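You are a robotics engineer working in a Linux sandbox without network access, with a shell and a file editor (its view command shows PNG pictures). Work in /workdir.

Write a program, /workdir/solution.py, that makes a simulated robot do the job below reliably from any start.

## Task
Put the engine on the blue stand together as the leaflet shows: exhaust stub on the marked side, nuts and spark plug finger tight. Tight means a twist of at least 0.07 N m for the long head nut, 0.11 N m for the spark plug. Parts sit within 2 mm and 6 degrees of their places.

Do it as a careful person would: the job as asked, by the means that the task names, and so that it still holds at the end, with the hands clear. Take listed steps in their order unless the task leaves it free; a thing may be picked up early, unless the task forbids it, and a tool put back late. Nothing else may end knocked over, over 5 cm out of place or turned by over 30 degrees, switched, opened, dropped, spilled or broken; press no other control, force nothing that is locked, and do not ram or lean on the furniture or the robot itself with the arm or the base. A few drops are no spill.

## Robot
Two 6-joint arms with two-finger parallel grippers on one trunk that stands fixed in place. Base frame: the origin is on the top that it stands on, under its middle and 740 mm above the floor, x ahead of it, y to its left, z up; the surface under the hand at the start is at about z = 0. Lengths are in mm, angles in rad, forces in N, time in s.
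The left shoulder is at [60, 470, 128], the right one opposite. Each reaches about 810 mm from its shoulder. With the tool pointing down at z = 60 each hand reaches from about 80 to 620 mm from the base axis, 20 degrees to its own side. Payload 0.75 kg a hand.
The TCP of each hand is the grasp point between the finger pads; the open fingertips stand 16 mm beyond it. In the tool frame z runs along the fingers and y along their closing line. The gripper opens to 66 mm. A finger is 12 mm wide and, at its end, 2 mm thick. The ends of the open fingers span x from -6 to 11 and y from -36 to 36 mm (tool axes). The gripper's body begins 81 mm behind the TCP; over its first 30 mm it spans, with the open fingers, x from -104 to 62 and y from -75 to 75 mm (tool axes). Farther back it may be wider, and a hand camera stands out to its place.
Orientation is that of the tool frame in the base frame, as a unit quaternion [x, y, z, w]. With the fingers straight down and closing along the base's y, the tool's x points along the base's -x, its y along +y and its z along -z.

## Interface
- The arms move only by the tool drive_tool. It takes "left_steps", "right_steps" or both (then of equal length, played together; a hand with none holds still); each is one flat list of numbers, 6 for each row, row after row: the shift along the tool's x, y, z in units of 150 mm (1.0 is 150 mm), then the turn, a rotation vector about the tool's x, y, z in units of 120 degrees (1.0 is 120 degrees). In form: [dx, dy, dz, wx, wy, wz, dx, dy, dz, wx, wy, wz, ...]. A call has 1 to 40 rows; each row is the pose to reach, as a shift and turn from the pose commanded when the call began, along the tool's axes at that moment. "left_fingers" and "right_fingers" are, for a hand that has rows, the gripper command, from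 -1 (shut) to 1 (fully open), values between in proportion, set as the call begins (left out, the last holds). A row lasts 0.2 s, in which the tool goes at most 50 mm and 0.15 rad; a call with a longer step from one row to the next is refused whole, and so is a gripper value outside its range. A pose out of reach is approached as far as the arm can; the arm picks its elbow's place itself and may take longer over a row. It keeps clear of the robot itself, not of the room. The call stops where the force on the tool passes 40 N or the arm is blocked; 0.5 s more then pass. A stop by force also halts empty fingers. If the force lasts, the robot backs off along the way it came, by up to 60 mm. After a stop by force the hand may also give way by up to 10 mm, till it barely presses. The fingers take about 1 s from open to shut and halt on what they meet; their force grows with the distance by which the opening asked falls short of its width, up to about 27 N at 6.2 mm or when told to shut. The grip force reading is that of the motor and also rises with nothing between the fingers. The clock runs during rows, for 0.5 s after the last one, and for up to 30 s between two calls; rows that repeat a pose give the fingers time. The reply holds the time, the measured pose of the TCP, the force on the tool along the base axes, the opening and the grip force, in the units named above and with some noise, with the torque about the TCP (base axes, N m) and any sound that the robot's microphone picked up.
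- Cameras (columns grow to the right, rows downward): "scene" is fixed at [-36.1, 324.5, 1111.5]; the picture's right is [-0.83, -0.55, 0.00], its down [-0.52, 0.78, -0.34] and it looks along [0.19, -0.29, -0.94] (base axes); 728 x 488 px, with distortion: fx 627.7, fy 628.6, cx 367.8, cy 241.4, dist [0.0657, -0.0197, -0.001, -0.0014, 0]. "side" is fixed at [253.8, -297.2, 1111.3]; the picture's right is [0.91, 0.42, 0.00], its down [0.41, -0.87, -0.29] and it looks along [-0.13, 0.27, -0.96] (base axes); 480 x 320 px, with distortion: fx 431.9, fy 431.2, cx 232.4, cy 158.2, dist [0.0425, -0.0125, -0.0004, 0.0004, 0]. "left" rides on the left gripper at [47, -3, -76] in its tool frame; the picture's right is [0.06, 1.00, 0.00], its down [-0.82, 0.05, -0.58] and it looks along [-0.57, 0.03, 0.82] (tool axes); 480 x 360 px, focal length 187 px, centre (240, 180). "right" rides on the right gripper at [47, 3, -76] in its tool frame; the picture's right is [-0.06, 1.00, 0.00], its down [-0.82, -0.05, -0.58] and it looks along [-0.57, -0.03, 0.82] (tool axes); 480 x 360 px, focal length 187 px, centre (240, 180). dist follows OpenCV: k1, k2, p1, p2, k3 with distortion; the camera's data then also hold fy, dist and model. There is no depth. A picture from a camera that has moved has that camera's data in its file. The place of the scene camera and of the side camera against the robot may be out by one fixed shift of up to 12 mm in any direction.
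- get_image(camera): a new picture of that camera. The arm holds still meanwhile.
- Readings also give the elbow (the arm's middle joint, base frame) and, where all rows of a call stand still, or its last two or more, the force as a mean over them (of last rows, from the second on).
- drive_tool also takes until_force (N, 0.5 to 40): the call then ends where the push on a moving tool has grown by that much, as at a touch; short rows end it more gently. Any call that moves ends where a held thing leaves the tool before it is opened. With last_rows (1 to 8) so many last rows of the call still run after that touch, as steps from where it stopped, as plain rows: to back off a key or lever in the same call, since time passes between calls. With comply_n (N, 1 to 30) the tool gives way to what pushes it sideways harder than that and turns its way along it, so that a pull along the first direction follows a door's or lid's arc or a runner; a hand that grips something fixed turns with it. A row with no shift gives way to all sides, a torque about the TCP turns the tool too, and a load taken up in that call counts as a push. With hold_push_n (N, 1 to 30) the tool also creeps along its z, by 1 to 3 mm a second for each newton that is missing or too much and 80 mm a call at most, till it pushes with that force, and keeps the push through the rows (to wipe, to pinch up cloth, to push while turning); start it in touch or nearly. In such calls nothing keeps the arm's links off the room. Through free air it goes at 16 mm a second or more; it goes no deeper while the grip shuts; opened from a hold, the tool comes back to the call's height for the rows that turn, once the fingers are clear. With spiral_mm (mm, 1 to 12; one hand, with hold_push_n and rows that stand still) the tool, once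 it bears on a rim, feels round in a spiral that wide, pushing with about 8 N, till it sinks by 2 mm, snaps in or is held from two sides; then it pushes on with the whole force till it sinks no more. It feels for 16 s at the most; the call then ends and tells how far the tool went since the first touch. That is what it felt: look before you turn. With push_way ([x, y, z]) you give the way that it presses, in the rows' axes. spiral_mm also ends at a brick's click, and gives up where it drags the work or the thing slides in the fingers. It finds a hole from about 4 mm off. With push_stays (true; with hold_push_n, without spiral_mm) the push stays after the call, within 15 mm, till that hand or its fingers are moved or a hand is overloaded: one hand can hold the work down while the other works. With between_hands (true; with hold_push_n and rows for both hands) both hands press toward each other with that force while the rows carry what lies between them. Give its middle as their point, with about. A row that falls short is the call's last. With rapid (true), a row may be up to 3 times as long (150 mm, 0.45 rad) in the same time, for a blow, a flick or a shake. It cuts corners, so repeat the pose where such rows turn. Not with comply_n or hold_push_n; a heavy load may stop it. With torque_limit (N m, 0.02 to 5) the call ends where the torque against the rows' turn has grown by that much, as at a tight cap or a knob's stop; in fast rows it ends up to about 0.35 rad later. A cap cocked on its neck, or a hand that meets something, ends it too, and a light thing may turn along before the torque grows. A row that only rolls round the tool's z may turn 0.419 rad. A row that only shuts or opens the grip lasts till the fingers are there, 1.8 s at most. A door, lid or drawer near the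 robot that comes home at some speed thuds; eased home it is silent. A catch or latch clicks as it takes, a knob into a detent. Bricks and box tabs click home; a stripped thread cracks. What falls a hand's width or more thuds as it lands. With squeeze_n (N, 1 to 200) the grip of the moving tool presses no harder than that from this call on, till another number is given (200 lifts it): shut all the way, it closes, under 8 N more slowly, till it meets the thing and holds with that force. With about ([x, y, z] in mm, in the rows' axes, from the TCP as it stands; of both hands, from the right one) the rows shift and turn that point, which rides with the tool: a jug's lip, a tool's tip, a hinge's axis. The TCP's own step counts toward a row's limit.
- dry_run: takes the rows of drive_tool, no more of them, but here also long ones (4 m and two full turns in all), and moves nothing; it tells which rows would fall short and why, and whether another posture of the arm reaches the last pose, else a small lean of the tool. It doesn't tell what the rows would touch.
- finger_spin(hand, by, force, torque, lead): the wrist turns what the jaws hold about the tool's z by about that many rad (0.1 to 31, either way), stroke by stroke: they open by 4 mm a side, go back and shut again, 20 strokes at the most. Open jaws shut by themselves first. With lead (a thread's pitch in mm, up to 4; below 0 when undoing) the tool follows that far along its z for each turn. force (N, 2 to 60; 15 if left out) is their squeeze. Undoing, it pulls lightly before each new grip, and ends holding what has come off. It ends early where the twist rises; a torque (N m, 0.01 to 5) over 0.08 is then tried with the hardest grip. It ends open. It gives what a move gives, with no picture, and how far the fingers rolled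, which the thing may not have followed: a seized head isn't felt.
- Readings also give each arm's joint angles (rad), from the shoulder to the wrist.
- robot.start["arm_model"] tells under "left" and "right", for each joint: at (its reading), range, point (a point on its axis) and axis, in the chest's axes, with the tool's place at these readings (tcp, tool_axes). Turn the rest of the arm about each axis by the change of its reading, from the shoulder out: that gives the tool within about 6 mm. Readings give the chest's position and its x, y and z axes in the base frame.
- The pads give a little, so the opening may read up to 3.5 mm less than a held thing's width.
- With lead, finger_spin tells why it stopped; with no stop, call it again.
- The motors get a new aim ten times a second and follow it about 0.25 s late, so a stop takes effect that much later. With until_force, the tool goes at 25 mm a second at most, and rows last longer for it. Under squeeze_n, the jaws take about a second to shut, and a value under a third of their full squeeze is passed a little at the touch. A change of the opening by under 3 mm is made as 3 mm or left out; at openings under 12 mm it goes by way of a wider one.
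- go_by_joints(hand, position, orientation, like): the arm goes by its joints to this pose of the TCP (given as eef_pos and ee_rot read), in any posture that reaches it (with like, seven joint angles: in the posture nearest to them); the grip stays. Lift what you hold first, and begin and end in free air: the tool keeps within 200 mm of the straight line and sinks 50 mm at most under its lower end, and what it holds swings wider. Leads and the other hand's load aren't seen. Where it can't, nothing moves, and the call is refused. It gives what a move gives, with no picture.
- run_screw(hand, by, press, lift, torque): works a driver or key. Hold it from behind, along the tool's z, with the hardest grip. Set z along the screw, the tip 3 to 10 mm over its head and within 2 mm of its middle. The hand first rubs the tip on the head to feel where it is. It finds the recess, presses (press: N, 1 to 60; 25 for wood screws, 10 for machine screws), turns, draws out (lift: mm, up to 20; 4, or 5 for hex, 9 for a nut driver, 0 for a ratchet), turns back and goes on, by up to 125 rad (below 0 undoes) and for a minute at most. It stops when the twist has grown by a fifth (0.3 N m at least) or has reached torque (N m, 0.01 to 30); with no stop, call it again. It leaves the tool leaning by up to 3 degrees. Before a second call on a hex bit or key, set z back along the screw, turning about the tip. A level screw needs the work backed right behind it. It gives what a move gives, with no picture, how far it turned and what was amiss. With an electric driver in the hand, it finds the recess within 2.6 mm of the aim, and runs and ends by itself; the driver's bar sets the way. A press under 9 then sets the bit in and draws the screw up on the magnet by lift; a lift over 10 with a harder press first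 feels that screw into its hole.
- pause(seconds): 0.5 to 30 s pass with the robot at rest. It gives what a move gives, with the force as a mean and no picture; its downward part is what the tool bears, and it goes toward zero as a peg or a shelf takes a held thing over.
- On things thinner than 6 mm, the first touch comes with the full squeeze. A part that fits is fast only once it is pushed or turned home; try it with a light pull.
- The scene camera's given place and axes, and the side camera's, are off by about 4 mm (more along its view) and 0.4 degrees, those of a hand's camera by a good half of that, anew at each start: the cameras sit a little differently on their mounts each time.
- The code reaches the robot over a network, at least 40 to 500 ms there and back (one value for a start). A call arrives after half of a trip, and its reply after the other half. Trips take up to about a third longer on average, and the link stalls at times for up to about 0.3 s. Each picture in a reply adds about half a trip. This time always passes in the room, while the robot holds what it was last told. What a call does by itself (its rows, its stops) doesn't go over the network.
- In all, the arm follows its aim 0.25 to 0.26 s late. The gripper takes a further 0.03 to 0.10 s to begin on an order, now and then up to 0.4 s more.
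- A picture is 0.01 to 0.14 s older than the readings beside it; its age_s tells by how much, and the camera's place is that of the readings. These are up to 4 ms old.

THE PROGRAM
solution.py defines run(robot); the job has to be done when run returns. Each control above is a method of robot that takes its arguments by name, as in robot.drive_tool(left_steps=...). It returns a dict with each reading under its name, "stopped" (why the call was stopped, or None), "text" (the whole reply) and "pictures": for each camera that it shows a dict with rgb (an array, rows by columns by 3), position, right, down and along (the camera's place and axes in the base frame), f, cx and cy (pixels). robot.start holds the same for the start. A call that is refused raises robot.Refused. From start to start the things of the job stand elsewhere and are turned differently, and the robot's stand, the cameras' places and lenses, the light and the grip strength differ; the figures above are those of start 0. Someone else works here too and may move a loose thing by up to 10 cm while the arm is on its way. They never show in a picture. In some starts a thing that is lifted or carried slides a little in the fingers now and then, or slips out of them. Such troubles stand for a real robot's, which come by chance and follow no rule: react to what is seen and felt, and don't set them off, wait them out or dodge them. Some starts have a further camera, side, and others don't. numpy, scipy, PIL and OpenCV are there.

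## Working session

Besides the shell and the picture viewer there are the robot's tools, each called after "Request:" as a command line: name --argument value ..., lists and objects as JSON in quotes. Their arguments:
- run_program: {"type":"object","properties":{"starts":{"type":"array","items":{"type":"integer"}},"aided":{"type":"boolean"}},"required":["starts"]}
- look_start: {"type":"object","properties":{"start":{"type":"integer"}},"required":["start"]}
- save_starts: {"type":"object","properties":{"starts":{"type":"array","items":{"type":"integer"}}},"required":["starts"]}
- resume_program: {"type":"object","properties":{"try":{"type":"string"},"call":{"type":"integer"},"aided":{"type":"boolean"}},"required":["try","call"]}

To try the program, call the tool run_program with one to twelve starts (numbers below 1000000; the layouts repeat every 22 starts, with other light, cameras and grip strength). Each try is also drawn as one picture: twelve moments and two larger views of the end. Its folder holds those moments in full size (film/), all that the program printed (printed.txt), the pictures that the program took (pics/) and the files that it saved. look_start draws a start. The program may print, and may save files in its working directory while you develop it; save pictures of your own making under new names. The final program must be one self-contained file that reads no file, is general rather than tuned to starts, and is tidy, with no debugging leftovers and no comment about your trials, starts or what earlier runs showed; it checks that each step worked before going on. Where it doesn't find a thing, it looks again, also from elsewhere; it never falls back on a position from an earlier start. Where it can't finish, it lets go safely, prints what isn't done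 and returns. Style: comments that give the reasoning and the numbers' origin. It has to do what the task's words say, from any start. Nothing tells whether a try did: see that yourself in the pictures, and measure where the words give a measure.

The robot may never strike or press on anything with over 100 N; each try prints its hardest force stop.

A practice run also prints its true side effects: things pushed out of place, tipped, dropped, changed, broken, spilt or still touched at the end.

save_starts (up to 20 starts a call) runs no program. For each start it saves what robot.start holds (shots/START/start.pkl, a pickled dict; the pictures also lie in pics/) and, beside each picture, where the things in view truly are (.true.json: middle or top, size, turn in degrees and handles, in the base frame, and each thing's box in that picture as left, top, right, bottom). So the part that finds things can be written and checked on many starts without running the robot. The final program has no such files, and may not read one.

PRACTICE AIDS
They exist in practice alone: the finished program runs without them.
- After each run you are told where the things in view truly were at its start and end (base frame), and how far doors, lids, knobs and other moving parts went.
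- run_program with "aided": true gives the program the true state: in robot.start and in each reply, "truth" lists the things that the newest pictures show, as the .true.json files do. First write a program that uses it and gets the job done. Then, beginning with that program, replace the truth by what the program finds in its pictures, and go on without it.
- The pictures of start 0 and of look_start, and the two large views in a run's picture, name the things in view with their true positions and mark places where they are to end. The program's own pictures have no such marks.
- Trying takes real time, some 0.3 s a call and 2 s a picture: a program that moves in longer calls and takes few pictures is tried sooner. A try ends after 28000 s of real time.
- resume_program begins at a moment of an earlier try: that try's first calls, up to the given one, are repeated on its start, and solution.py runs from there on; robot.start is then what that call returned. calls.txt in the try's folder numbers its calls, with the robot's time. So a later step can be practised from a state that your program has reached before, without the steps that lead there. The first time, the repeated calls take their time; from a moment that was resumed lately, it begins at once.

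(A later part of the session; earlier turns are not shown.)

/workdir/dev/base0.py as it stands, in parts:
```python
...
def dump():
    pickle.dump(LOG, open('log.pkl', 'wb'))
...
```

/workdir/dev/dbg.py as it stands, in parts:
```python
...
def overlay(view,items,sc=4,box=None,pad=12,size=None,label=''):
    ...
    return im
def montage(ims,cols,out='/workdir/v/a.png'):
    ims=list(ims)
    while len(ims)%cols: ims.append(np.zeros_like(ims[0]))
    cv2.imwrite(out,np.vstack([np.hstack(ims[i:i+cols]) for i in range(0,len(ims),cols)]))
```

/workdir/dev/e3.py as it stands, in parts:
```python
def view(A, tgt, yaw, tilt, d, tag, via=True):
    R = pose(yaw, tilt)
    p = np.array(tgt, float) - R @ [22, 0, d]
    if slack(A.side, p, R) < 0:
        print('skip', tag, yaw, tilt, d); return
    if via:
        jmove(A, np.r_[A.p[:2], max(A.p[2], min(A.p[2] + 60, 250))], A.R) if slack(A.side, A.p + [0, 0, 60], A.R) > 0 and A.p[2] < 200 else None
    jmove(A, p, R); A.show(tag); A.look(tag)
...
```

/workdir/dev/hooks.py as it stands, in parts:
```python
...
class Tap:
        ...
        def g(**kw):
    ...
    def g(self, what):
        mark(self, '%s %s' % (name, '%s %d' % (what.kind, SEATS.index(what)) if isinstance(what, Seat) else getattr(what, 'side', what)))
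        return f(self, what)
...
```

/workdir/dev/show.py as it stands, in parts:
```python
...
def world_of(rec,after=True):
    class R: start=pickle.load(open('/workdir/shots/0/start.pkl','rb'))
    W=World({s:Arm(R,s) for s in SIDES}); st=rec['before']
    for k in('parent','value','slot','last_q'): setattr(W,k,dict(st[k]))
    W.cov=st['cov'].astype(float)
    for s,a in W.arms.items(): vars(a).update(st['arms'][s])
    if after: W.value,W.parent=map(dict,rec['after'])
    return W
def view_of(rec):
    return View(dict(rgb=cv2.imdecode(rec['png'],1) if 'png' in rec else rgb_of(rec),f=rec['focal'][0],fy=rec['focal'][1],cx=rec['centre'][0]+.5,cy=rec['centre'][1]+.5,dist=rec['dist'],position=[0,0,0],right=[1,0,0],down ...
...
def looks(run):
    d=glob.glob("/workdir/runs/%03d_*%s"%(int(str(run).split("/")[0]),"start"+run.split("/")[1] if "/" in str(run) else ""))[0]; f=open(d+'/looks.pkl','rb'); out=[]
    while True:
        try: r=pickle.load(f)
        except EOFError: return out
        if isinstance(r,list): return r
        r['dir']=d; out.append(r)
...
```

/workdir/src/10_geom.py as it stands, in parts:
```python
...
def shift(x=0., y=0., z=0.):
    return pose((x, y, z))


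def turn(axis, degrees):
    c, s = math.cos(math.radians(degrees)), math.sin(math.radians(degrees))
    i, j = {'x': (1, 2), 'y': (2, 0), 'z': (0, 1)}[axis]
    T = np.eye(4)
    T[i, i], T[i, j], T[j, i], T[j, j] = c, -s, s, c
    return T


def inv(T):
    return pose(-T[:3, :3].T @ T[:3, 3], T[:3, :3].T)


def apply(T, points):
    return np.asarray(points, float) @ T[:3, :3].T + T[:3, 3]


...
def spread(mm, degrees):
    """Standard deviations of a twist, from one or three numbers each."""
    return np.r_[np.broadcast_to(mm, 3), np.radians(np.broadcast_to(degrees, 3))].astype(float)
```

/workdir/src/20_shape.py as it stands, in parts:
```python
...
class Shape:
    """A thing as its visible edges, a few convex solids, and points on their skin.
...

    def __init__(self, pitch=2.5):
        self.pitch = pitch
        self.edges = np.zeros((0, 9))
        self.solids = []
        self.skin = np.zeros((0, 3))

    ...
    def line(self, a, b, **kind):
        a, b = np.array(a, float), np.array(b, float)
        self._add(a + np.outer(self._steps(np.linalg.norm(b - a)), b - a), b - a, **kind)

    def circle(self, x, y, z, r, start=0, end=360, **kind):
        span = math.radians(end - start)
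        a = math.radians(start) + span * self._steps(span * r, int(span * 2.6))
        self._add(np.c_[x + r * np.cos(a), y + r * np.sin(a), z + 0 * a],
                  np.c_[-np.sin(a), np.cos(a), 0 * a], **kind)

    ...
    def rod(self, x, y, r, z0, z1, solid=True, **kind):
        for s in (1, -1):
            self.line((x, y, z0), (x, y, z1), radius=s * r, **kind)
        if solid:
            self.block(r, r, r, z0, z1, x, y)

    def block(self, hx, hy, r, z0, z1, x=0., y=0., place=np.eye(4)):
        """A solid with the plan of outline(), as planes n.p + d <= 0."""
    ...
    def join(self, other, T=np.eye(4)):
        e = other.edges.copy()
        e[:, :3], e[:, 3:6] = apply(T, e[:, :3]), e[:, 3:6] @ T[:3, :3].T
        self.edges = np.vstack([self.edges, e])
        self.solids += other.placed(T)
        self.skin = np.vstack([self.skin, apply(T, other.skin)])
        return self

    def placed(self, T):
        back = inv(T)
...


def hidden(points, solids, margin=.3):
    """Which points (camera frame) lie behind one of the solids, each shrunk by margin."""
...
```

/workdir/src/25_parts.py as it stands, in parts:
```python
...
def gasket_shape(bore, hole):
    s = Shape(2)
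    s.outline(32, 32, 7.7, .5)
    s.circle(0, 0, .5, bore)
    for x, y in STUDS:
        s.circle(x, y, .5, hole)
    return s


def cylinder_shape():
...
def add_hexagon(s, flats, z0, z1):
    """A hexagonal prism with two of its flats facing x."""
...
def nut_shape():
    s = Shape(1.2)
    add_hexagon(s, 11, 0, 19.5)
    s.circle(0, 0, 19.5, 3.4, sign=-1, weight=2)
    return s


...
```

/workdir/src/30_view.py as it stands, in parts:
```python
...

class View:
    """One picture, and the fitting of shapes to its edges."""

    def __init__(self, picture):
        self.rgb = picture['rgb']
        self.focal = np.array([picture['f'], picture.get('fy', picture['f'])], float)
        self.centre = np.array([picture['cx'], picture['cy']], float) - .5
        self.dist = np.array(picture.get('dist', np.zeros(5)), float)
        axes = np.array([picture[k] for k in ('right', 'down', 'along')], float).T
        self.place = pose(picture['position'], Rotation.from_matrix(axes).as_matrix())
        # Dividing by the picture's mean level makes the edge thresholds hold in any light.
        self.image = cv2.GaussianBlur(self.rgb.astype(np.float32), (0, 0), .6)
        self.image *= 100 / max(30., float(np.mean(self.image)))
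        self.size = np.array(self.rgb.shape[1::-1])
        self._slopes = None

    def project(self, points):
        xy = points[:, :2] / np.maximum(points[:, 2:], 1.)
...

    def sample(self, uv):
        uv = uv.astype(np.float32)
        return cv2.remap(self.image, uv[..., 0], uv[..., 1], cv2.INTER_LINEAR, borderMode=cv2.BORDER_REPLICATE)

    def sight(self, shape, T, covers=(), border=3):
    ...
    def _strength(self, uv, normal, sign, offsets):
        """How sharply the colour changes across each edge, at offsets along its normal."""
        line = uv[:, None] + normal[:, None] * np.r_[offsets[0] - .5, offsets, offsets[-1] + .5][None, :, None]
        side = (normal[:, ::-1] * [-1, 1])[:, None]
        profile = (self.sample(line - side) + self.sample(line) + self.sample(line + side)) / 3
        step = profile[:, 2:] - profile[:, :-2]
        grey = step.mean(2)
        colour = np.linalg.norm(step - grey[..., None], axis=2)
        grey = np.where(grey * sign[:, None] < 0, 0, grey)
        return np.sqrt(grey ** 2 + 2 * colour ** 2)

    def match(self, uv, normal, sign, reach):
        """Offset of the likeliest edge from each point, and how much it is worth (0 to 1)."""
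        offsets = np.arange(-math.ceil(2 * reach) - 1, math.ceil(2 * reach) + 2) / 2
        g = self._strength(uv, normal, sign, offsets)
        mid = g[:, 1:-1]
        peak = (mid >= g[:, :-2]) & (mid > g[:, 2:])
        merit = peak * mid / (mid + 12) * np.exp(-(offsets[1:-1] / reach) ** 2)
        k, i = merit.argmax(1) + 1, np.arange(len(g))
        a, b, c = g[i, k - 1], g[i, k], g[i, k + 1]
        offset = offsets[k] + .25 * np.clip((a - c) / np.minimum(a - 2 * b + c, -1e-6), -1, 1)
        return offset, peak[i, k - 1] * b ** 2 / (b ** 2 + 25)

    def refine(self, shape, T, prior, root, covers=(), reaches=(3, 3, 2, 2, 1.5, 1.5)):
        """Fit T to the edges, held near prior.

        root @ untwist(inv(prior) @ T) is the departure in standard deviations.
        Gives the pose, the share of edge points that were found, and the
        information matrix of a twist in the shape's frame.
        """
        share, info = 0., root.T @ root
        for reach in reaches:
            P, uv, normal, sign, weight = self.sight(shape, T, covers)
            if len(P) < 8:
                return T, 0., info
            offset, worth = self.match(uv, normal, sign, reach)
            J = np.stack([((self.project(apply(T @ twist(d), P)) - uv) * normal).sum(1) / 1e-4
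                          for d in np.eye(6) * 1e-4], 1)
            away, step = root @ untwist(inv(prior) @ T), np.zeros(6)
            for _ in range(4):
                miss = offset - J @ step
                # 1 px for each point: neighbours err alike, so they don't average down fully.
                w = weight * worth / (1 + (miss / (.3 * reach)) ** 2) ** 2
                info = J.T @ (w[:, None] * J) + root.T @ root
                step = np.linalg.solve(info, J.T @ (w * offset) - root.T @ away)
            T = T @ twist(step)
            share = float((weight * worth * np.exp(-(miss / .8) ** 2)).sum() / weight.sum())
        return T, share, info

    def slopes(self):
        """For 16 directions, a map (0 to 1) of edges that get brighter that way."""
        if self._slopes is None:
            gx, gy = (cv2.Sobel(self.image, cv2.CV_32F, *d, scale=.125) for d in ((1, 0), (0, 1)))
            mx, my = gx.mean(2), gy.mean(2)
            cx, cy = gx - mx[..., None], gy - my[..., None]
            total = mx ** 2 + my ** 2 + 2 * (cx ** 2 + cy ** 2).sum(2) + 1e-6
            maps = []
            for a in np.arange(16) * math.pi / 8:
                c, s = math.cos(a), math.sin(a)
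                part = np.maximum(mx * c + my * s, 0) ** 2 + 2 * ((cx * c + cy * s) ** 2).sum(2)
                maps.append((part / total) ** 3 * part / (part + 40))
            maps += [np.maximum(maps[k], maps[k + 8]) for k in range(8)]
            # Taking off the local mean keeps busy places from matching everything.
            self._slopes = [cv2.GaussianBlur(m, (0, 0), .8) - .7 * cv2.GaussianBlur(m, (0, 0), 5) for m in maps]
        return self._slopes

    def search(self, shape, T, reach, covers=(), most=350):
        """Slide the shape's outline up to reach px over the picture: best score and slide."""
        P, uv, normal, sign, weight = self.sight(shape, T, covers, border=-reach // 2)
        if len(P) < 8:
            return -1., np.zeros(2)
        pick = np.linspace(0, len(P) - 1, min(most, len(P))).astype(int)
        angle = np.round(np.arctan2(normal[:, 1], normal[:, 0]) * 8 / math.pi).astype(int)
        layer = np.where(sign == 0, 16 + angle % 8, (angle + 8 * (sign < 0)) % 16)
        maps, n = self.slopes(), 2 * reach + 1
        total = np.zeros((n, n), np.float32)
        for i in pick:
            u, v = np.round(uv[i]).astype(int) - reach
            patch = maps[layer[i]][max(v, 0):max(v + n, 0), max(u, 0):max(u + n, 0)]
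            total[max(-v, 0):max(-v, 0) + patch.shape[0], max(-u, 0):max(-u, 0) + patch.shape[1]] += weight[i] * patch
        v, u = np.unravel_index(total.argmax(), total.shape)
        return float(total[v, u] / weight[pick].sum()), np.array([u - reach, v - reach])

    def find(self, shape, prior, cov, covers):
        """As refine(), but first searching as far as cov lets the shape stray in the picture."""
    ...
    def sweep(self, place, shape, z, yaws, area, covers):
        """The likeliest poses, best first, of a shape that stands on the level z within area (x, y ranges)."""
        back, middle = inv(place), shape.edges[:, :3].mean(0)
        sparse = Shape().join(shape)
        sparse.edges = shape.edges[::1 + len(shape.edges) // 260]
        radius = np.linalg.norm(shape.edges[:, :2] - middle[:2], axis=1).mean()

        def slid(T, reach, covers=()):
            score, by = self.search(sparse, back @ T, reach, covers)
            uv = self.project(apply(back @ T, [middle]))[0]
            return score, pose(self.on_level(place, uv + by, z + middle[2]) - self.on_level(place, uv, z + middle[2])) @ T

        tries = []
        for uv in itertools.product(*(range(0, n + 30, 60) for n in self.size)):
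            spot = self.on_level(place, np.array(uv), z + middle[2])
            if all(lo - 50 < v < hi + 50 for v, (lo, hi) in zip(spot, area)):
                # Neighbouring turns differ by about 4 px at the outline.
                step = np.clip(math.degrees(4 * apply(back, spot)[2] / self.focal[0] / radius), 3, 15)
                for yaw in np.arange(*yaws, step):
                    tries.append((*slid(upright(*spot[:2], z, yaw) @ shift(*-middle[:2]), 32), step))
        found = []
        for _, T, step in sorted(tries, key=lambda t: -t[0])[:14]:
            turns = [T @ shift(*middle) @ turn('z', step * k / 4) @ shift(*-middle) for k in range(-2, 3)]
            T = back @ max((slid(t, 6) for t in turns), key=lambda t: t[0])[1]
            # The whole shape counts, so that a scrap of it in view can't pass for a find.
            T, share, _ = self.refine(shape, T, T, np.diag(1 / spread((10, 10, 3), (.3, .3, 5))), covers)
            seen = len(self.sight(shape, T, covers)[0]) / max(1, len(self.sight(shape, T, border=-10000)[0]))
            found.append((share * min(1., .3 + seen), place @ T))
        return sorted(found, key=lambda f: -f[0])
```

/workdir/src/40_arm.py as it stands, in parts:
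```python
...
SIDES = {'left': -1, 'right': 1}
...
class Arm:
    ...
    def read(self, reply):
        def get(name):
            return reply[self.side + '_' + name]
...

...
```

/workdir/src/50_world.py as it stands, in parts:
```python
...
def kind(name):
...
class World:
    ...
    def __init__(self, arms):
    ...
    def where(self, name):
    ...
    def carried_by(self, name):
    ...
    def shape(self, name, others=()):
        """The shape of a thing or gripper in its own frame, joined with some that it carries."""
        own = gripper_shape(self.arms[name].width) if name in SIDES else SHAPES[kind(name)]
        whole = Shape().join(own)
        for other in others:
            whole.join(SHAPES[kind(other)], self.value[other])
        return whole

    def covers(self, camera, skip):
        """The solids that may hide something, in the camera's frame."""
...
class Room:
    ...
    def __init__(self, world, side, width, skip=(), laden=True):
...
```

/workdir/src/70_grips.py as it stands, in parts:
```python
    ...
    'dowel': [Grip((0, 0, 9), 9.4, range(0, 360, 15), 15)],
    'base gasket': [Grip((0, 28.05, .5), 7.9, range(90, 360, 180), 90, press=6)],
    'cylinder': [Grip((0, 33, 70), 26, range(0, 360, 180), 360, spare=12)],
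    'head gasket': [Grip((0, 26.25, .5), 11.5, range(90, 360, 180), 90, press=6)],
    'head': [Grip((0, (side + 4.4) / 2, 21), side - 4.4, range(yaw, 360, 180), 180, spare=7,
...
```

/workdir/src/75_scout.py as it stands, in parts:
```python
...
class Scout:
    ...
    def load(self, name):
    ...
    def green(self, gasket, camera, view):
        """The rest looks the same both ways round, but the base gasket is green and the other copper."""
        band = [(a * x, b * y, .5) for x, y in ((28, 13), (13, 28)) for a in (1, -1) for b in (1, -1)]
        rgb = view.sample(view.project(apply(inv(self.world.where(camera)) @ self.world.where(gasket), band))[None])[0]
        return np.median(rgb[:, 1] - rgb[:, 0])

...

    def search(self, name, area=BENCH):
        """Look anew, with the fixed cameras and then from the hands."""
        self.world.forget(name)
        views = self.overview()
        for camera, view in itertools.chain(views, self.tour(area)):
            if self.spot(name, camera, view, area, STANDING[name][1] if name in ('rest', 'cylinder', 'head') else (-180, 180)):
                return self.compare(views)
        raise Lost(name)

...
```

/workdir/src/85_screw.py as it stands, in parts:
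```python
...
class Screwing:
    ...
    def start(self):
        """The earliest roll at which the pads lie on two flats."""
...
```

```bash
cd /workdir/dev; cat > y6.py <<'E'
from show import *
import collections
np.set_printoptions(suppress=True,precision=2,linewidth=200)
a=np.radians(np.arange(0,360,30)); ring=lambda r,z:np.c_[r*np.cos(a),r*np.sin(a),z+0*a]
PTS={'nut':np.vstack([ring(4.5,19.5),ring(5.3,15),ring(5.3,5)]),'dowel':np.vstack([ring(4.6,10),ring(4.6,5)]),'washer':ring(5.4,2),'base gasket':ring(28,.5),'head gasket':ring(26,.5),
 'board':np.array([(x,y,12) for x in(-90,-50,0,50,90) for y in(-70,20,70)]),'head':ring(10,22),'plug':ring(5.5,50)}
S=collections.defaultdict(list)
for run in ['26/4','26/3','26/2','26/12','26/1','26/6','26/7','26/8','26/19','26/5','26/9','25/14','25/0','25/11']:
    L=looks(run)
    for r in L[::3]:
        if r['camera'][0]=='s' or 'after' not in r: continue
        names={n for n,o,s in r['seen'] if n not in SIDES and kind(n) in PTS and s>.5}
        if not names: continue
        W=world_of(r); v=view_of(r); c=r['camera']
        for n in names:
            T=inv(W.where(c))@W.where(n); X=apply(T,PTS[kind(n)]); uv=v.project(X)
            ok=~hidden(X,W.covers(c,[n]),-1.5)&~hidden(X,W.shape(n).placed(T),.5)&(uv>2).all(1)&(uv<v.size-3).all(1)&(X[:,2]>20)
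            for p in np.round(uv[ok]).astype(int): S[kind(n),run].append(v.rgb[p[1],p[0]])
        S['finger',run]+=[v.rgb[300,60],v.rgb[300,420],v.rgb[220,130]]
pickle.dump(dict(S),open('/tmp/cols.pkl','wb'))
im=np.full((700,900,3),255,np.uint8)
col={'nut':(0,180,220),'dowel':(0,120,160),'washer':(0,0,0),'base gasket':(0,160,0),'head gasket':(0,0,255),'board':(200,0,200),'head':(255,0,0),'plug':(255,200,0),'finger':(120,120,120)}
for (k,run),v in S.items():
    v=np.log(np.array(v,float)+8)
    for x,y in zip(v[:,0]-v[:,1],v[:,1]-v[:,2]): cv2.circle(im,(int(450+x*400),int(550-y*400)),1,col[k],-1)
for t in np.arange(-1,1.3,.2):
    cv2.line(im,(int(450+t*400),0),(int(450+t*400),700),(220,220,220)); cv2.line(im,(0,int(550-t*400)),(900,int(550-t*400)),(220,220,220))
    cv2.putText(im,'%.1f'%t,(int(450+t*400),695),0,.4,(0,0,0)); cv2.putText(im,'%.1f'%t,(0,int(550-t*400)),0,.4,(0,0,0))
cv2.imwrite('/workdir/v/a.png',im)
for k in ('nut','dowel','board','washer','finger'):
    for (kk,run),v in S.items():
        if kk==k and len(v)>5:
            w=np.log(np.array(v,float)+8); print(k,run,len(v),'rgb',np.median(v,0),'R-G',np.percentile(w[:,0]-w[:,1],[10,50,90]),'G-B',np.percentile(w[:,1]-w[:,2],[10,50,90]))
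E
python3 y6.py
```

```text
nut 26/4 652 rgb [76.5 67.  36. ] R-G [0.08 0.12 0.19] G-B [0.37 0.54 0.62]
nut 26/3 655 rgb [96. 89. 52.] R-G [0.03 0.07 0.17] G-B [0.37 0.49 0.58]
nut 26/2 655 rgb [90. 81. 47.] R-G [0.04 0.09 0.16] G-B [0.3  0.49 0.56]
nut 26/12 509 rgb [86. 72. 41.] R-G [0.1  0.15 0.2 ] G-B [0.36 0.49 0.57]
nut 25/14 703 rgb [124. 104.  58.] R-G [0.07 0.13 0.18] G-B [0.36 0.52 0.61]
dowel 26/4 49 rgb [65. 42. 15.] R-G [0.26 0.37 0.45] G-B [0.38 0.69 0.91]
dowel 26/3 58 rgb [91.5 66.  42. ] R-G [0.11 0.27 0.41] G-B [0.15 0.46 0.78]
dowel 26/2 50 rgb [63. 43. 18.] R-G [0.17 0.33 0.42] G-B [0.27 0.66 0.76]
dowel 26/12 38 rgb [91.  69.5 43.5] R-G [0.16 0.25 0.35] G-B [0.35 0.38 0.67]
dowel 26/1 46 rgb [86.  59.  26.5] R-G [0.16 0.27 0.39] G-B [0.23 0.65 0.8 ]
dowel 26/6 32 rgb [59. 44. 24.] R-G [0.05 0.23 0.34] G-B [0.24 0.59 0.79]
dowel 26/7 32 rgb [103.  84.  63.] R-G [0.05 0.21 0.38] G-B [0.02 0.28 0.67]
dowel 26/8 46 rgb [51.5 33.5 12.5] R-G [0.26 0.38 0.47] G-B [0.35 0.68 0.83]
dowel 26/19 52 rgb [82.5 55.5 23. ] R-G [0.24 0.38 0.42] G-B [0.51 0.71 0.86]
dowel 26/5 43 rgb [55. 42. 16.] R-G [0.11 0.27 0.4 ] G-B [0.27 0.58 0.82]
dowel 26/9 53 rgb [73. 58. 29.] R-G [0.09 0.16 0.32] G-B [0.23 0.42 0.69]
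dowel 25/14 65 rgb [88. 62. 37.] R-G [0.17 0.25 0.41] G-B [0.29 0.47 0.72]
dowel 25/0 27 rgb [73. 46. 18.] R-G [0.23 0.39 0.45] G-B [0.36 0.69 0.79]
dowel 25/11 47 rgb [75. 50. 21.] R-G [0.27 0.35 0.4 ] G-B [0.49 0.66 0.73]
board 26/4 69 rgb [147. 118.  89.] R-G [0.16 0.19 0.24] G-B [0.2  0.26 0.29]
board 26/3 62 rgb [184.5 150.5 117.5] R-G [0.12 0.18 0.23] G-B [0.16 0.22 0.25]
board 26/2 79 rgb [147. 121.  95.] R-G [0.12 0.17 0.2 ] G-B [0.17 0.22 0.25]
board 26/12 63 rgb [138. 114.  92.] R-G [0.14 0.17 0.21] G-B [0.16 0.2  0.23]
board 26/6 12 rgb [137.  118.   93.5] R-G [0.11 0.13 0.15] G-B [0.2  0.22 0.24]
board 26/7 12 rgb [141. 116.  96.] R-G [0.14 0.17 0.2 ] G-B [0.12 0.16 0.18]
board 26/8 6 rgb [129.5 104.5  83. ] R-G [0.19 0.2  0.22] G-B [0.17 0.21 0.21]
board 26/19 8 rgb [176.5 155.  127. ] R-G [0.12 0.13 0.18] G-B [0.17 0.2  0.22]
board 26/5 9 rgb [133. 110.  83.] R-G [0.16 0.17 0.2 ] G-B [0.24 0.27 0.29]
board 26/9 13 rgb [131. 114.  96.] R-G [0.07 0.12 0.14] G-B [0.16 0.17 0.21]
board 25/14 64 rgb [178.  145.  113.5] R-G [0.14 0.19 0.23] G-B [0.2  0.24 0.28]
board 25/0 9 rgb [169. 131. 103.] R-G [0.19 0.21 0.25] G-B [0.21 0.24 0.26]
board 25/11 18 rgb [163. 132. 101.] R-G [0.2  0.22 0.24] G-B [0.22 0.25 0.26]
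washer 26/4 114 rgb [17. 16. 14.] R-G [0.   0.04 0.09] G-B [0.   0.06 0.1 ]
washer 26/3 147 rgb [30. 28. 27.] R-G [0.   0.04 0.11] G-B [-0.05  0.    0.08]
washer 26/2 215 rgb [21. 20. 19.] R-G [-0.07  0.    0.12] G-B [-0.06  0.    0.16]
washer 26/12 114 rgb [17. 16. 15.] R-G [-0.04  0.04  0.18] G-B [-0.08  0.    0.18]
washer 25/14 179 rgb [19. 18. 17.] R-G [0.   0.05 0.09] G-B [0.   0.04 0.08]
finger 26/4 234 rgb [25. 24. 22.] R-G [0.   0.03 0.11] G-B [0.03 0.07 0.12]
finger 26/3 240 rgb [32. 32. 32.] R-G [-0.07  0.    0.1 ] G-B [-0.03  0.    0.06]
finger 26/2 249 rgb [30. 30. 30.] R-G [-0.05  0.    0.06] G-B [-0.04  0.    0.08]
finger 26/12 192 rgb [34.  31.5 31. ] R-G [0.   0.05 0.14] G-B [-0.04  0.    0.06]
finger 26/1 15 rgb [23. 21. 20.] R-G [0.   0.06 0.13] G-B [0.03 0.06 0.17]
finger 26/6 18 rgb [29.5 31.5 30.5] R-G [-0.06 -0.03  0.  ] G-B [-0.01  0.02  0.07]
finger 26/7 21 rgb [30. 30. 31.] R-G [-0.02  0.    0.03] G-B [-0.07 -0.04  0.  ]
finger 26/8 21 rgb [23. 21. 19.] R-G [0.03 0.08 0.1 ] G-B [0.   0.05 0.11]
finger 26/19 21 rgb [22. 20. 17.] R-G [0.03 0.07 0.11] G-B [0.05 0.1  0.17]
finger 26/5 33 rgb [30. 30. 28.] R-G [-0.02  0.03  0.06] G-B [0.02 0.05 0.09]
finger 26/9 33 rgb [28. 30. 30.] R-G [-0.1  -0.08  0.02] G-B [-0.06 -0.02  0.06]
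finger 25/14 615 rgb [34. 33. 30.] R-G [0.02 0.05 0.07] G-B [0.03 0.05 0.08]
finger 25/0 15 rgb [28. 26. 24.] R-G [0.05 0.08 0.17] G-B [0.03 0.06 0.13]
finger 25/11 27 rgb [32. 30. 28.] R-G [0.04 0.07 0.1 ] G-B [0.   0.03 0.05]
```

View /workdir/v/a.png

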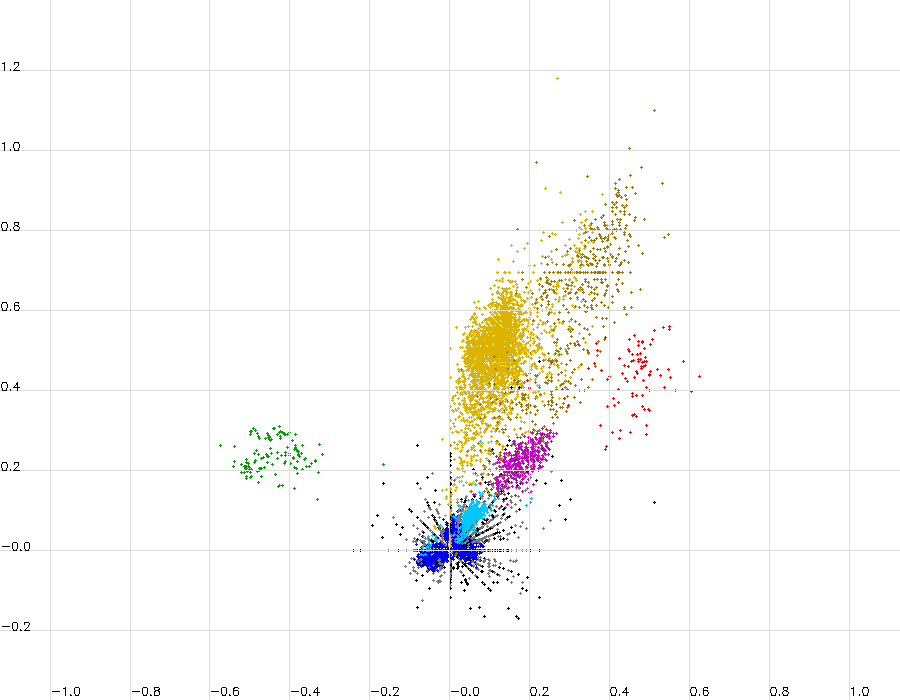

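```bash
cd /workdir; cp -r src /tmp/src_026; python3 - <<'E'
import re
def sub(f,a,b,n=1):
    s=open(f).read(); assert s.count(a)>=1,(f,a); open(f,'w').write(s.replace(a,b) if n==0 else s.replace(a,b,n))
sub('src/20_shape.py','''    def __init__(self, pitch=2.5):
        self.pitch = pitch
''','''    def __init__(self, pitch=2.5, brass=False):
        self.pitch, self.brass = pitch, brass
''')
sub('src/25_parts.py','''    s = Shape(1.2)
    add_hexagon(s, 11''','''    s = Shape(1.2, brass=True)
    add_hexagon(s, 11''')
sub('src/25_parts.py','''    s = Shape(1.2)
    s.rod(0, 0, 4.7''','''    s = Shape(1.2, brass=True)
    s.rod(0, 0, 4.7''')
sub('src/25_parts.py','''        s.circle(x, y, .5, hole)
    return s''','''        s.circle(x, y, .5, hole)
    # It hides next to nothing, so it needs no solid, but it mustn't be carried into a stud.
    s.skin = s.edges[::2, :3]
    return s''')
sub('src/30_view.py','''        self._slopes = None

''','''
    @functools.cached_property
    def hues(self):
        """The logarithms of red over green and of green over blue, which shade doesn't change."""
        level = np.log(cv2.GaussianBlur(self.rgb.astype(np.float32), (0, 0), .8) + 8)
        return level[..., 0] - level[..., 1], level[..., 1] - level[..., 2]

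    @functools.cached_property
    def brass(self):
        """1 on brass and right beside it, 0 elsewhere. This measure reads 0.45 on nuts and dowels, 0.13 on the wood."""
        red, yellow = self.hues
        return cv2.dilate(np.clip((yellow - .5 * abs(red) - .14) / .12, 0, 1), np.ones((3, 3)))

''')
sub('src/30_view.py','''    def sample(self, uv):
        uv = uv.astype(np.float32)
        return cv2.remap(self.image, uv[..., 0], uv[..., 1], cv2.INTER_LINEAR, borderMode=cv2.BORDER_REPLICATE)
''','''''')
sub('src/30_view.py','''class View:''','''def sample(image, uv):
    uv = uv.astype(np.float32)
    return cv2.remap(image, uv[..., 0], uv[..., 1], cv2.INTER_LINEAR, borderMode=cv2.BORDER_REPLICATE)


class View:''')
sub('src/30_view.py','''(self.sample(line - side) + self.sample(line) + self.sample(line + side)) / 3''','''sum(sample(self.image, line + k * side) for k in (-1, 0, 1)) / 3''')
sub('src/30_view.py','''    def match(self, uv, normal, sign, reach):''','''    def match(self, uv, normal, sign, reach, brass):''')
sub('src/30_view.py','''        peak = (mid >= g[:, :-2]) & (mid > g[:, 2:])
''','''        peak = (mid >= g[:, :-2]) & (mid > g[:, 2:])
        if brass:
            peak = peak * sample(self.brass, uv[:, None] + normal[:, None] * offsets[None, 1:-1, None])
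''')
sub('src/30_view.py','self.match(uv, normal, sign, reach)','self.match(uv, normal, sign, reach, shape.brass)')
s=open('src/30_view.py').read()
a=s.index('    def slopes(self):'); b=s.index('    def search(self')
s=s[:a]+'''    @functools.cached_property
    def slopes(self):
        """For 16 directions, a map (0 to 1) of edges that get brighter that way; then 8 for either way."""
        gx, gy = (cv2.Sobel(self.image, cv2.CV_32F, *d, scale=.125) for d in ((1, 0), (0, 1)))
        mx, my = gx.mean(2), gy.mean(2)
        cx, cy = gx - mx[..., None], gy - my[..., None]
        total = mx ** 2 + my ** 2 + 2 * (cx ** 2 + cy ** 2).sum(2) + 1e-6
        maps = []
        for a in np.arange(16) * math.pi / 8:
            c, s = math.cos(a), math.sin(a)
            part = np.maximum(mx * c + my * s, 0) ** 2 + 2 * ((cx * c + cy * s) ** 2).sum(2)
            maps.append((part / total) ** 3 * part / (part + 40))
        maps += [np.maximum(maps[k], maps[k + 8]) for k in range(8)]
        # Taking off the local mean keeps busy places from matching everything.
        return [cv2.GaussianBlur(m, (0, 0), .8) - .7 * cv2.GaussianBlur(m, (0, 0), 5) for m in maps]

'''+s[b:]
s=s.replace('''        maps, n = self.slopes(), 2 * reach + 1
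''','''        n = 2 * reach + 1
''').replace('''            patch = maps[layer[i]][max(v, 0):max(v + n, 0), max(u, 0):max(u + n, 0)]
''','''            window = np.s_[max(v, 0):max(v + n, 0), max(u, 0):max(u + n, 0)]
            patch = self.slopes[layer[i]][window] * (self.brass[window] if shape.brass else 1)
''').replace("sparse = Shape().join(shape)","sparse = Shape(brass=shape.brass).join(shape)")
s=s.replace('''self.centre


    def sight''','''self.centre

    def sight''')
open('src/30_view.py','w').write(s)
sub('src/50_world.py','whole = Shape().join(own)','whole = Shape(brass=own.brass).join(own)')
sub('src/75_scout.py','view.sample(view.project(','sample(view.image, view.project(')
E
cd dev; cat > y7.py <<'E'
from show import *
import collections
np.set_printoptions(suppress=True,precision=2,linewidth=200)
def adj(T):
    R,p=T[:3,:3],T[:3,3]; K=np.array([[0,-p[2],p[1]],[p[2],0,-p[0]],[-p[1],p[0],0]])
    return np.block([[R,K@R],[np.zeros((3,3)),R]])
out=[]
for run in ['26/4','26/2','26/12','26/6','26/7','25/11','26/3']:
    L=looks(run); k=0
    for r in L:
        if r['camera'][0]=='s' or 'after' not in r: continue
        names={n for n,o,s in r['seen'] if n not in SIDES and r['after'][1].get(n) in SIDES and kind(n) in('nut','dowel','washer')}
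        if not names: continue
        k+=1
        if k%3 and not(run=='26/12' and r['call'] in(59,61,410,412,415,417,419)): continue
        n=names.pop(); W=world_of(r); v=view_of(r); c=r['camera']
        if run=='26/12' and n=='nut 6' and r['call']>408: W.value[n]=good
        if run=='26/12' and n=='nut 6' and r['call']<=408: good=W.value[n]
        sh,cv=W.shape(n),W.covers(c,[n]); C=inv(W.where(c))@W.where(r['camera'].split()[0]); V=W.value[n]
        A=adj(inv(V)@shift(4.2,0,12))
        tight=A@np.diag(spread((.5,.3,.5),(1,2,1))**2)@A.T; wide=A@np.diag(spread((2.5,.4,3.5),(1.5,8,1.5))**2)@A.T
        row=[run,r['call'],kind(n)]
        for d in (np.eye(4),shift(0,0,3.5),shift(3,0,0),shift(4.2,0,12)@turn('y',10)@shift(-4.2,0,-12)):
            T1,s1,_=v.find(sh,C@d@V,tight,cv); T2,s2,_=v.find(sh,C@d@V,wide,cv)
            err=lambda T:(np.linalg.norm((inv(C)@T)[:3,3]-V[:3,3]))
            row.append((s1,s2,err(T1),err(T2)))
        out.append(row)
pickle.dump(out,open('/tmp/y7.pkl','wb'))
for kd in('nut','dowel','washer'):
    R=np.array([o[3:] for o in out if o[2]==kd]); print(kd,len(R))
    for j,lab in enumerate(('none','z3.5','x3','ry10')):
        print('  ',lab,'s1',np.percentile(R[:,j,0],[5,50,95]),'gain',np.percentile(R[:,j,1]-R[:,j,0],[5,25,50,75,95,100]),'err1',np.percentile(R[:,j,2],[50,95]),'err2',np.percentile(R[:,j,3],[50,75,95]))
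for o in out:
    if o[3][3]>1.5: print(o[:3],np.array(o[3]))
E
time python3 y7.py
```

```text
nut 33
   none s1 [0.32 0.6  0.82] gain [-0.    0.    0.01  0.02  0.07  0.09] err1 [0.07 0.14] err2 [0.67 0.99 1.86]
   z3.5 s1 [0.12 0.25 0.43] gain [0.11 0.22 0.36 0.4  0.54 0.63] err1 [3.56 3.71] err2 [2.01 2.49 4.34]
   x3 s1 [0.19 0.28 0.38] gain [0.09 0.21 0.3  0.39 0.49 0.52] err1 [2.87 3.03] err2 [1.31 1.68 2.84]
   ry10 s1 [0.12 0.3  0.51] gain [0.11 0.17 0.26 0.32 0.52 0.6 ] err1 [1.88 2.39] err2 [0.8  1.59 2.36]
dowel 43
   none s1 [0.28 0.5  0.72] gain [-0.    0.    0.01  0.03  0.1   0.23] err1 [0.03 0.09] err2 [0.35 0.82 1.76]
   z3.5 s1 [0.06 0.2  0.36] gain [0.04 0.18 0.31 0.42 0.59 0.66] err1 [3.48 3.55] err2 [2.57 2.86 3.76]
   x3 s1 [0.04 0.12 0.26] gain [0.15 0.24 0.37 0.43 0.62 0.67] err1 [2.99 3.07] err2 [1.34 1.89 2.81]
   ry10 s1 [0.15 0.35 0.59] gain [0.04 0.1  0.14 0.24 0.34 0.35] err1 [1.53 1.8 ] err2 [0.92 1.91 2.53]
washer 38
   none s1 [0.55 0.66 0.87] gain [-0.01 -0.    0.    0.02  0.06  0.27] err1 [0.03 0.07] err2 [0.31 0.56 0.99]
   z3.5 s1 [0.03 0.12 0.29] gain [0.3  0.47 0.54 0.67 0.8  0.89] err1 [3.48 3.57] err2 [1.09 2.04 2.61]
   x3 s1 [0.17 0.27 0.42] gain [0.27 0.34 0.41 0.48 0.56 0.6 ] err1 [3.1  3.48] err2 [1.25 1.57 1.92]
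   ry10 s1 [0.34 0.55 0.76] gain [0.04 0.08 0.12 0.16 0.26 0.33] err1 [0.29 0.4 ] err2 [0.97 1.28 1.7 ]
['26/2', 37, 'dowel'] [0.47 0.48 0.04 1.8 ]
['26/2', 440, 'nut'] [0.45 0.54 0.09 2.25]
['26/12', 381, 'nut'] [0.59 0.61 0.01 2.01]
['26/12', 389, 'nut'] [0.57 0.6  0.06 1.75]
['26/7', 30, 'dowel'] [0.54 0.57 0.05 1.92]
['26/7', 60, 'dowel'] [0.34 0.38 0.02 1.91]
real	1m25.377s
user	1m23.747s
sys	0m1.675s
```

```bash
cd /workdir/dev; cat > y8.py <<'E'
from show import *
out=pickle.load(open('/tmp/y7.pkl','rb'))
low=sorted([o for o in out if o[2]!='washer'],key=lambda o:o[3][0])[:8]
ims=[];ms=[]
for o in low:
    r=[r for r in looks(o[0]) if r['call']==o[1] and r['camera'][0]!='s'][0]; W=world_of(r); v=view_of(r); c=r['camera']; n=W.carried_by(c.split()[0])[0]
    box=(215,105,265,155)
    ims.append(overlay(v,[(W.shape(n),inv(W.where(c))@W.where(n),W.covers(c,[n]))],box=box,size=240,label='%s %d %.2f'%(o[0],o[1],o[3][0])))
    ms.append(overlay(v,[],box=box,size=240))
    v.rgb=np.dstack([(v.brass*255).astype(np.uint8)]*3); ms.append(overlay(v,[],box=box,size=240))
montage(ims+ms[::2]+ms[1::2],8)
E
python3 y8.py
```

```text
(no output)
```

View /workdir/v/a.png

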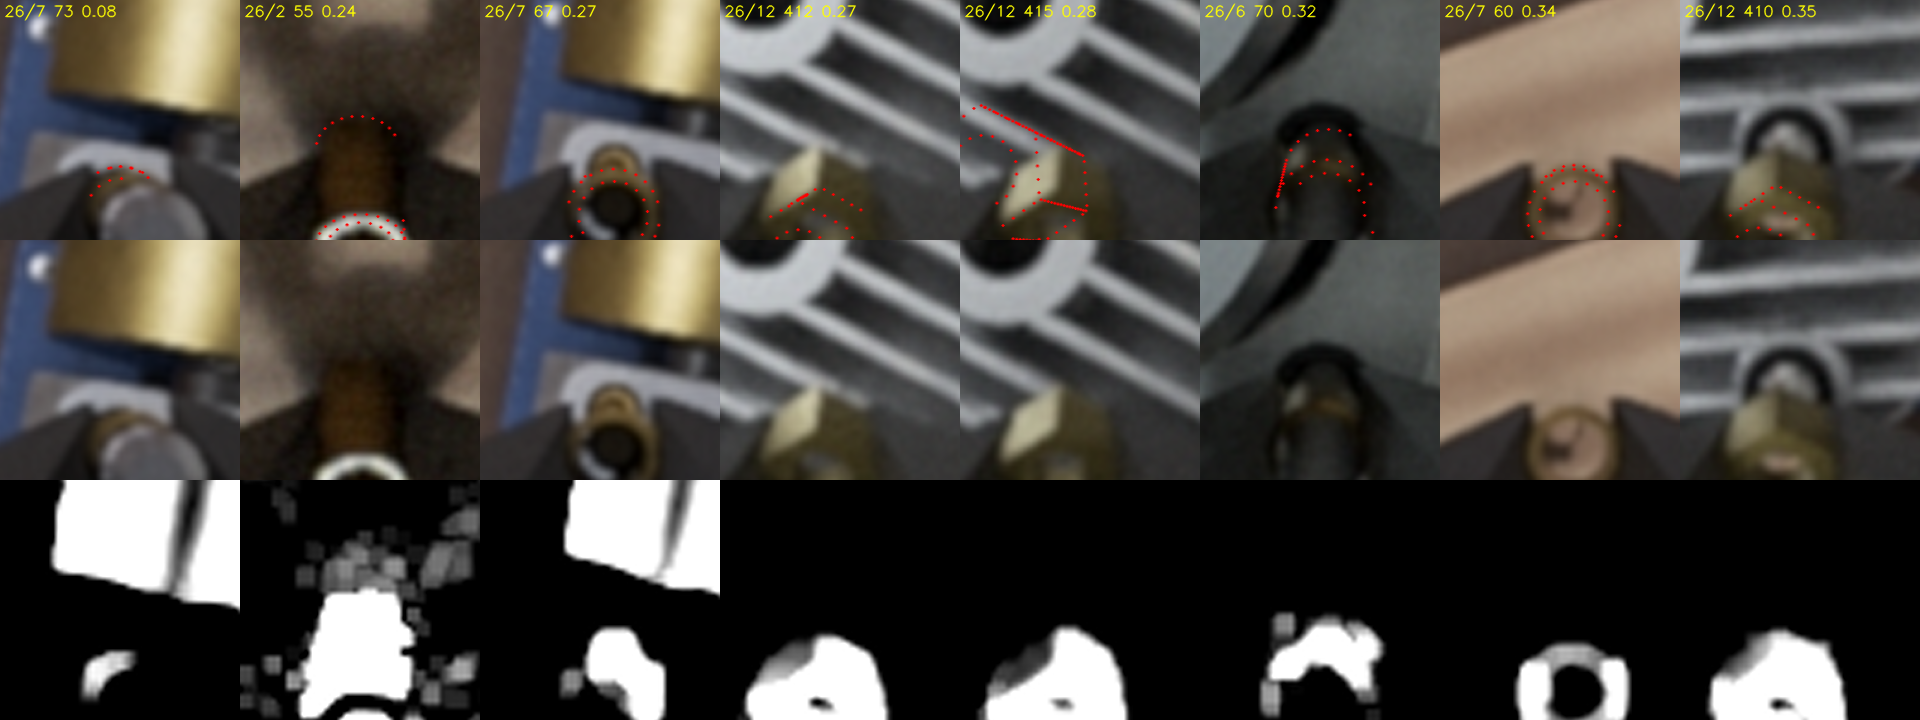

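```bash
cd /workdir; sed -i 's|np.clip((yellow - .5 \* abs(red) - .14) / .12, 0, 1), np.ones((3, 3)))|np.clip((yellow - .5 * abs(red) - .13) / .11, 0, 1), np.ones((5, 5)))|' src/30_view.py; cd dev; cat > y9.py <<'E'
from show import *
ims=[];ms=[];good=None
for r in looks('26/12'):
    if r['call'] in (404,406,408,410,412,415,417):
        W=world_of(r); v=view_of(r); c=r['camera']; n='nut 6'
        if r['call']==408: good=W.value[n]
        if r['call']>408: W.value[n]=good
        box=(215,110,270,165)
        ims.append(overlay(v,[(W.shape(n),inv(W.where(c))@W.where(n),W.covers(c,[n])),(W.shape('right'),inv(W.where(c))@W.where('right'),[])],box=box,size=274,label='%d'%r['call']))
        ms.append(overlay(v,[],box=box,size=274)); print(r['call'],W.arms['right'].width,r['seen'])
montage(ims+ms,len(ims))
E
python3 y9.py
```

```text
404 21.1 [('right', [], np.float64(0.7240966152729386)), ('board', ['nut 6', 'plug 10'], np.float64(0.8371039864209173)), ('nut 6', [], np.float64(0.7712326646380265))]
406 10.1 [('right', [], np.float64(0.596090350493154)), ('nut 6', [], np.float64(0.7845944447924021))]
408 10.1 [('right', [], np.float64(0.6049412415480916)), ('crankcase', [], np.float64(0.3799320231340892)), ('cylinder', [], 0.0), ('head', [], 0.0), ('nut 6', [], np.float64(0.5978614229195796))]
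410 10.1 [('right', [], np.float64(0.49595893726936086)), ('crankcase', [], np.float64(0.6408156161865849)), ('cylinder', [], 0.0), ('head', [], np.float64(0.5932301291675871)), ('nut 6', [], np.float64(0.42151215403080344)), ('nut 6', [], np.float64(0.5110991731853487))]
412 10.1 [('right', [], np.float64(0.5726349469855339)), ('crankcase', [], np.float64(0.9272525119085019)), ('cylinder', [], 0.0), ('head', [], np.float64(0.6161086496633174)), ('nut 6', [], np.float64(0.3976150854912206)), ('nut 6', [], np.float64(0.41455577638525964))]
415 10.1 [('right', [], np.float64(0.4674380661181703)), ('crankcase', [], np.float64(0.792542005147498)), ('cylinder', [], 0.0), ('head', [], np.float64(0.6164080653976676)), ('nut 6', [], np.float64(0.35000519717707684)), ('nut 6', [], np.float64(0.41234376867819367))]
417 10.1 [('right', [], np.float64(0.5091481901435985)), ('crankcase', [], np.float64(0.828633568180081)), ('cylinder', [], 0.0), ('head', [], np.float64(0.5608860210910936)), ('nut 6', [], np.float64(0.3315278652464596)), ('nut 6', [], np.float64(0.358729765280259))]
```

View /workdir/v/a.png

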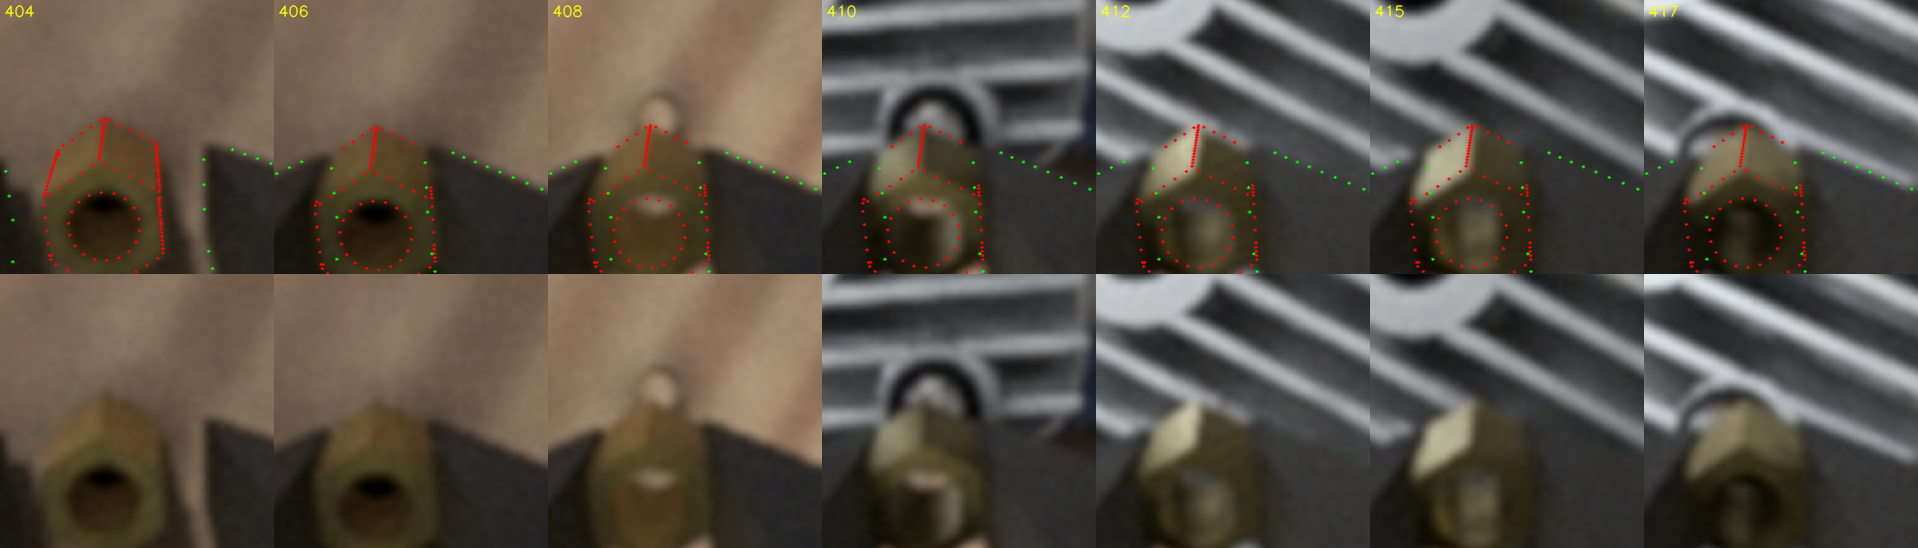

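```bash
cd /workdir/dev; cat > z1.py <<'E'
from show import *
import json
ims=[]
for k in range(22):
    st=pickle.load(open('/workdir/shots/%d/start.pkl'%k,'rb'))
    f=glob.glob('/workdir/shots/%d/pics/*scene.true.json'%k)[0]; tr=json.load(open(f))
    if k==0: print(json.dumps(tr)[:1500])
    things=tr if isinstance(tr,list) else tr.get('things',tr)
    best=None
    eng=[t for t in things if 'crank' in t['name'] or 'engine' in t['name']][0]
    p=np.array(eng.get('middle',eng.get('top')),float); p[2]=90
    for c,pic in st['pictures'].items():
        v=View(pic); d=v.place[:3,3]-p; X=apply(inv(v.place),[p]); uv=v.project(X)[0]
        if X[0,2]>0 and (uv>10).all() and (uv<v.size-10).all():
            sc=-d[0]/np.linalg.norm(d)
            if best is None or sc>best[0]: best=(sc,c,v,uv,X[0,2])
    sc,c,v,uv,z=best; h=110*v.focal[0]/z
    ims.append(overlay(v,[],box=(uv[0]-h,uv[1]-h,uv[0]+h,uv[1]+h),size=240,label='%d %s %.2f'%(k,c,sc)))
montage(ims,8)
E
python3 z1.py
```

```text
{"time_s": 0.0, "things": [{"name": "dowel sleeve", "centre": [44.0, -169.0, 20.0], "size": [10.0, 10.0, 15.0], "yaw": -70.0, "tilt": 0, "foot_top_z": [12.0, 27.0], "box": [479, 211, 485, 219]}, {"name": "dowel sleeve", "centre": [61.0, -216.0, 20.0], "size": [10.0, 10.0, 15.0], "yaw": -70.0, "tilt": 0, "foot_top_z": [12.0, 27.0], "box": [483, 188, 490, 195]}, {"name": "base gasket", "centre": [99.0, 252.0, 22.0], "size": [64.0, 64.0, 1.0], "yaw": -100.0, "tilt": 0, "foot_top_z": [21.0, 22.0], "box": [304, 365, 355, 416]}, {"name": "cylinder", "centre": [280.0, 133.0, 39.0], "size": [70.0, 102.0, 78.0], "yaw": -79.0, "tilt": 0, "foot_top_z": [0.0, 78.0], "box": [248, 241, 313, 300]}, {"name": "head gasket", "centre": [80.0, 149.0, 22.0], "size": [64.0, 64.0, 1.0], "yaw": -100.0, "tilt": 0,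 "foot_top_z": [21.0, 22.0], "box": [348, 322, 396, 370]}, {"name": "cylinder head", "centre": [206.0, 376.0, 11.0], "size": [70.0, 92.0, 22.0], "yaw": -98.0, "tilt": 0, "foot_top_z": [0.0, 22.0], "box": [204, 387, 267, 451]}, {"name": "head washer", "centre": [91.0, -152.0, 22.0], "size": [14.0, 14.0, 2.0], "yaw": -70.0, "tilt": 0, "foot_top_z": [21.0, 23.0], "box": [452, 205, 460, 212]}, {"name": "head washer", "centre": [108.0, -199.0, 22.0], "size": [14.0, 14.0, 2.0], "yaw": -70.0, "tilt": 0, "foot_top_z": [21.0, 23.0], "box": [458, 181, 465, 189]}, {"name": "head washer", "centre": [125.0, -246.0, 22.0], "size": [14.0, 14.0, 2.0], "yaw": -70.0, "tilt": 0, "foot_top_z": [21.0, 23.0], "boTraceback (most recent call last):
  File "/workdir/dev/z1.py", line 11, in <module>
    p=np.array(eng.get('middle',eng.get('top')),float); p[2]=90
                                                        ~^^^
IndexError: too many indices for array: array is 0-dimensional, but 1 were indexed
```

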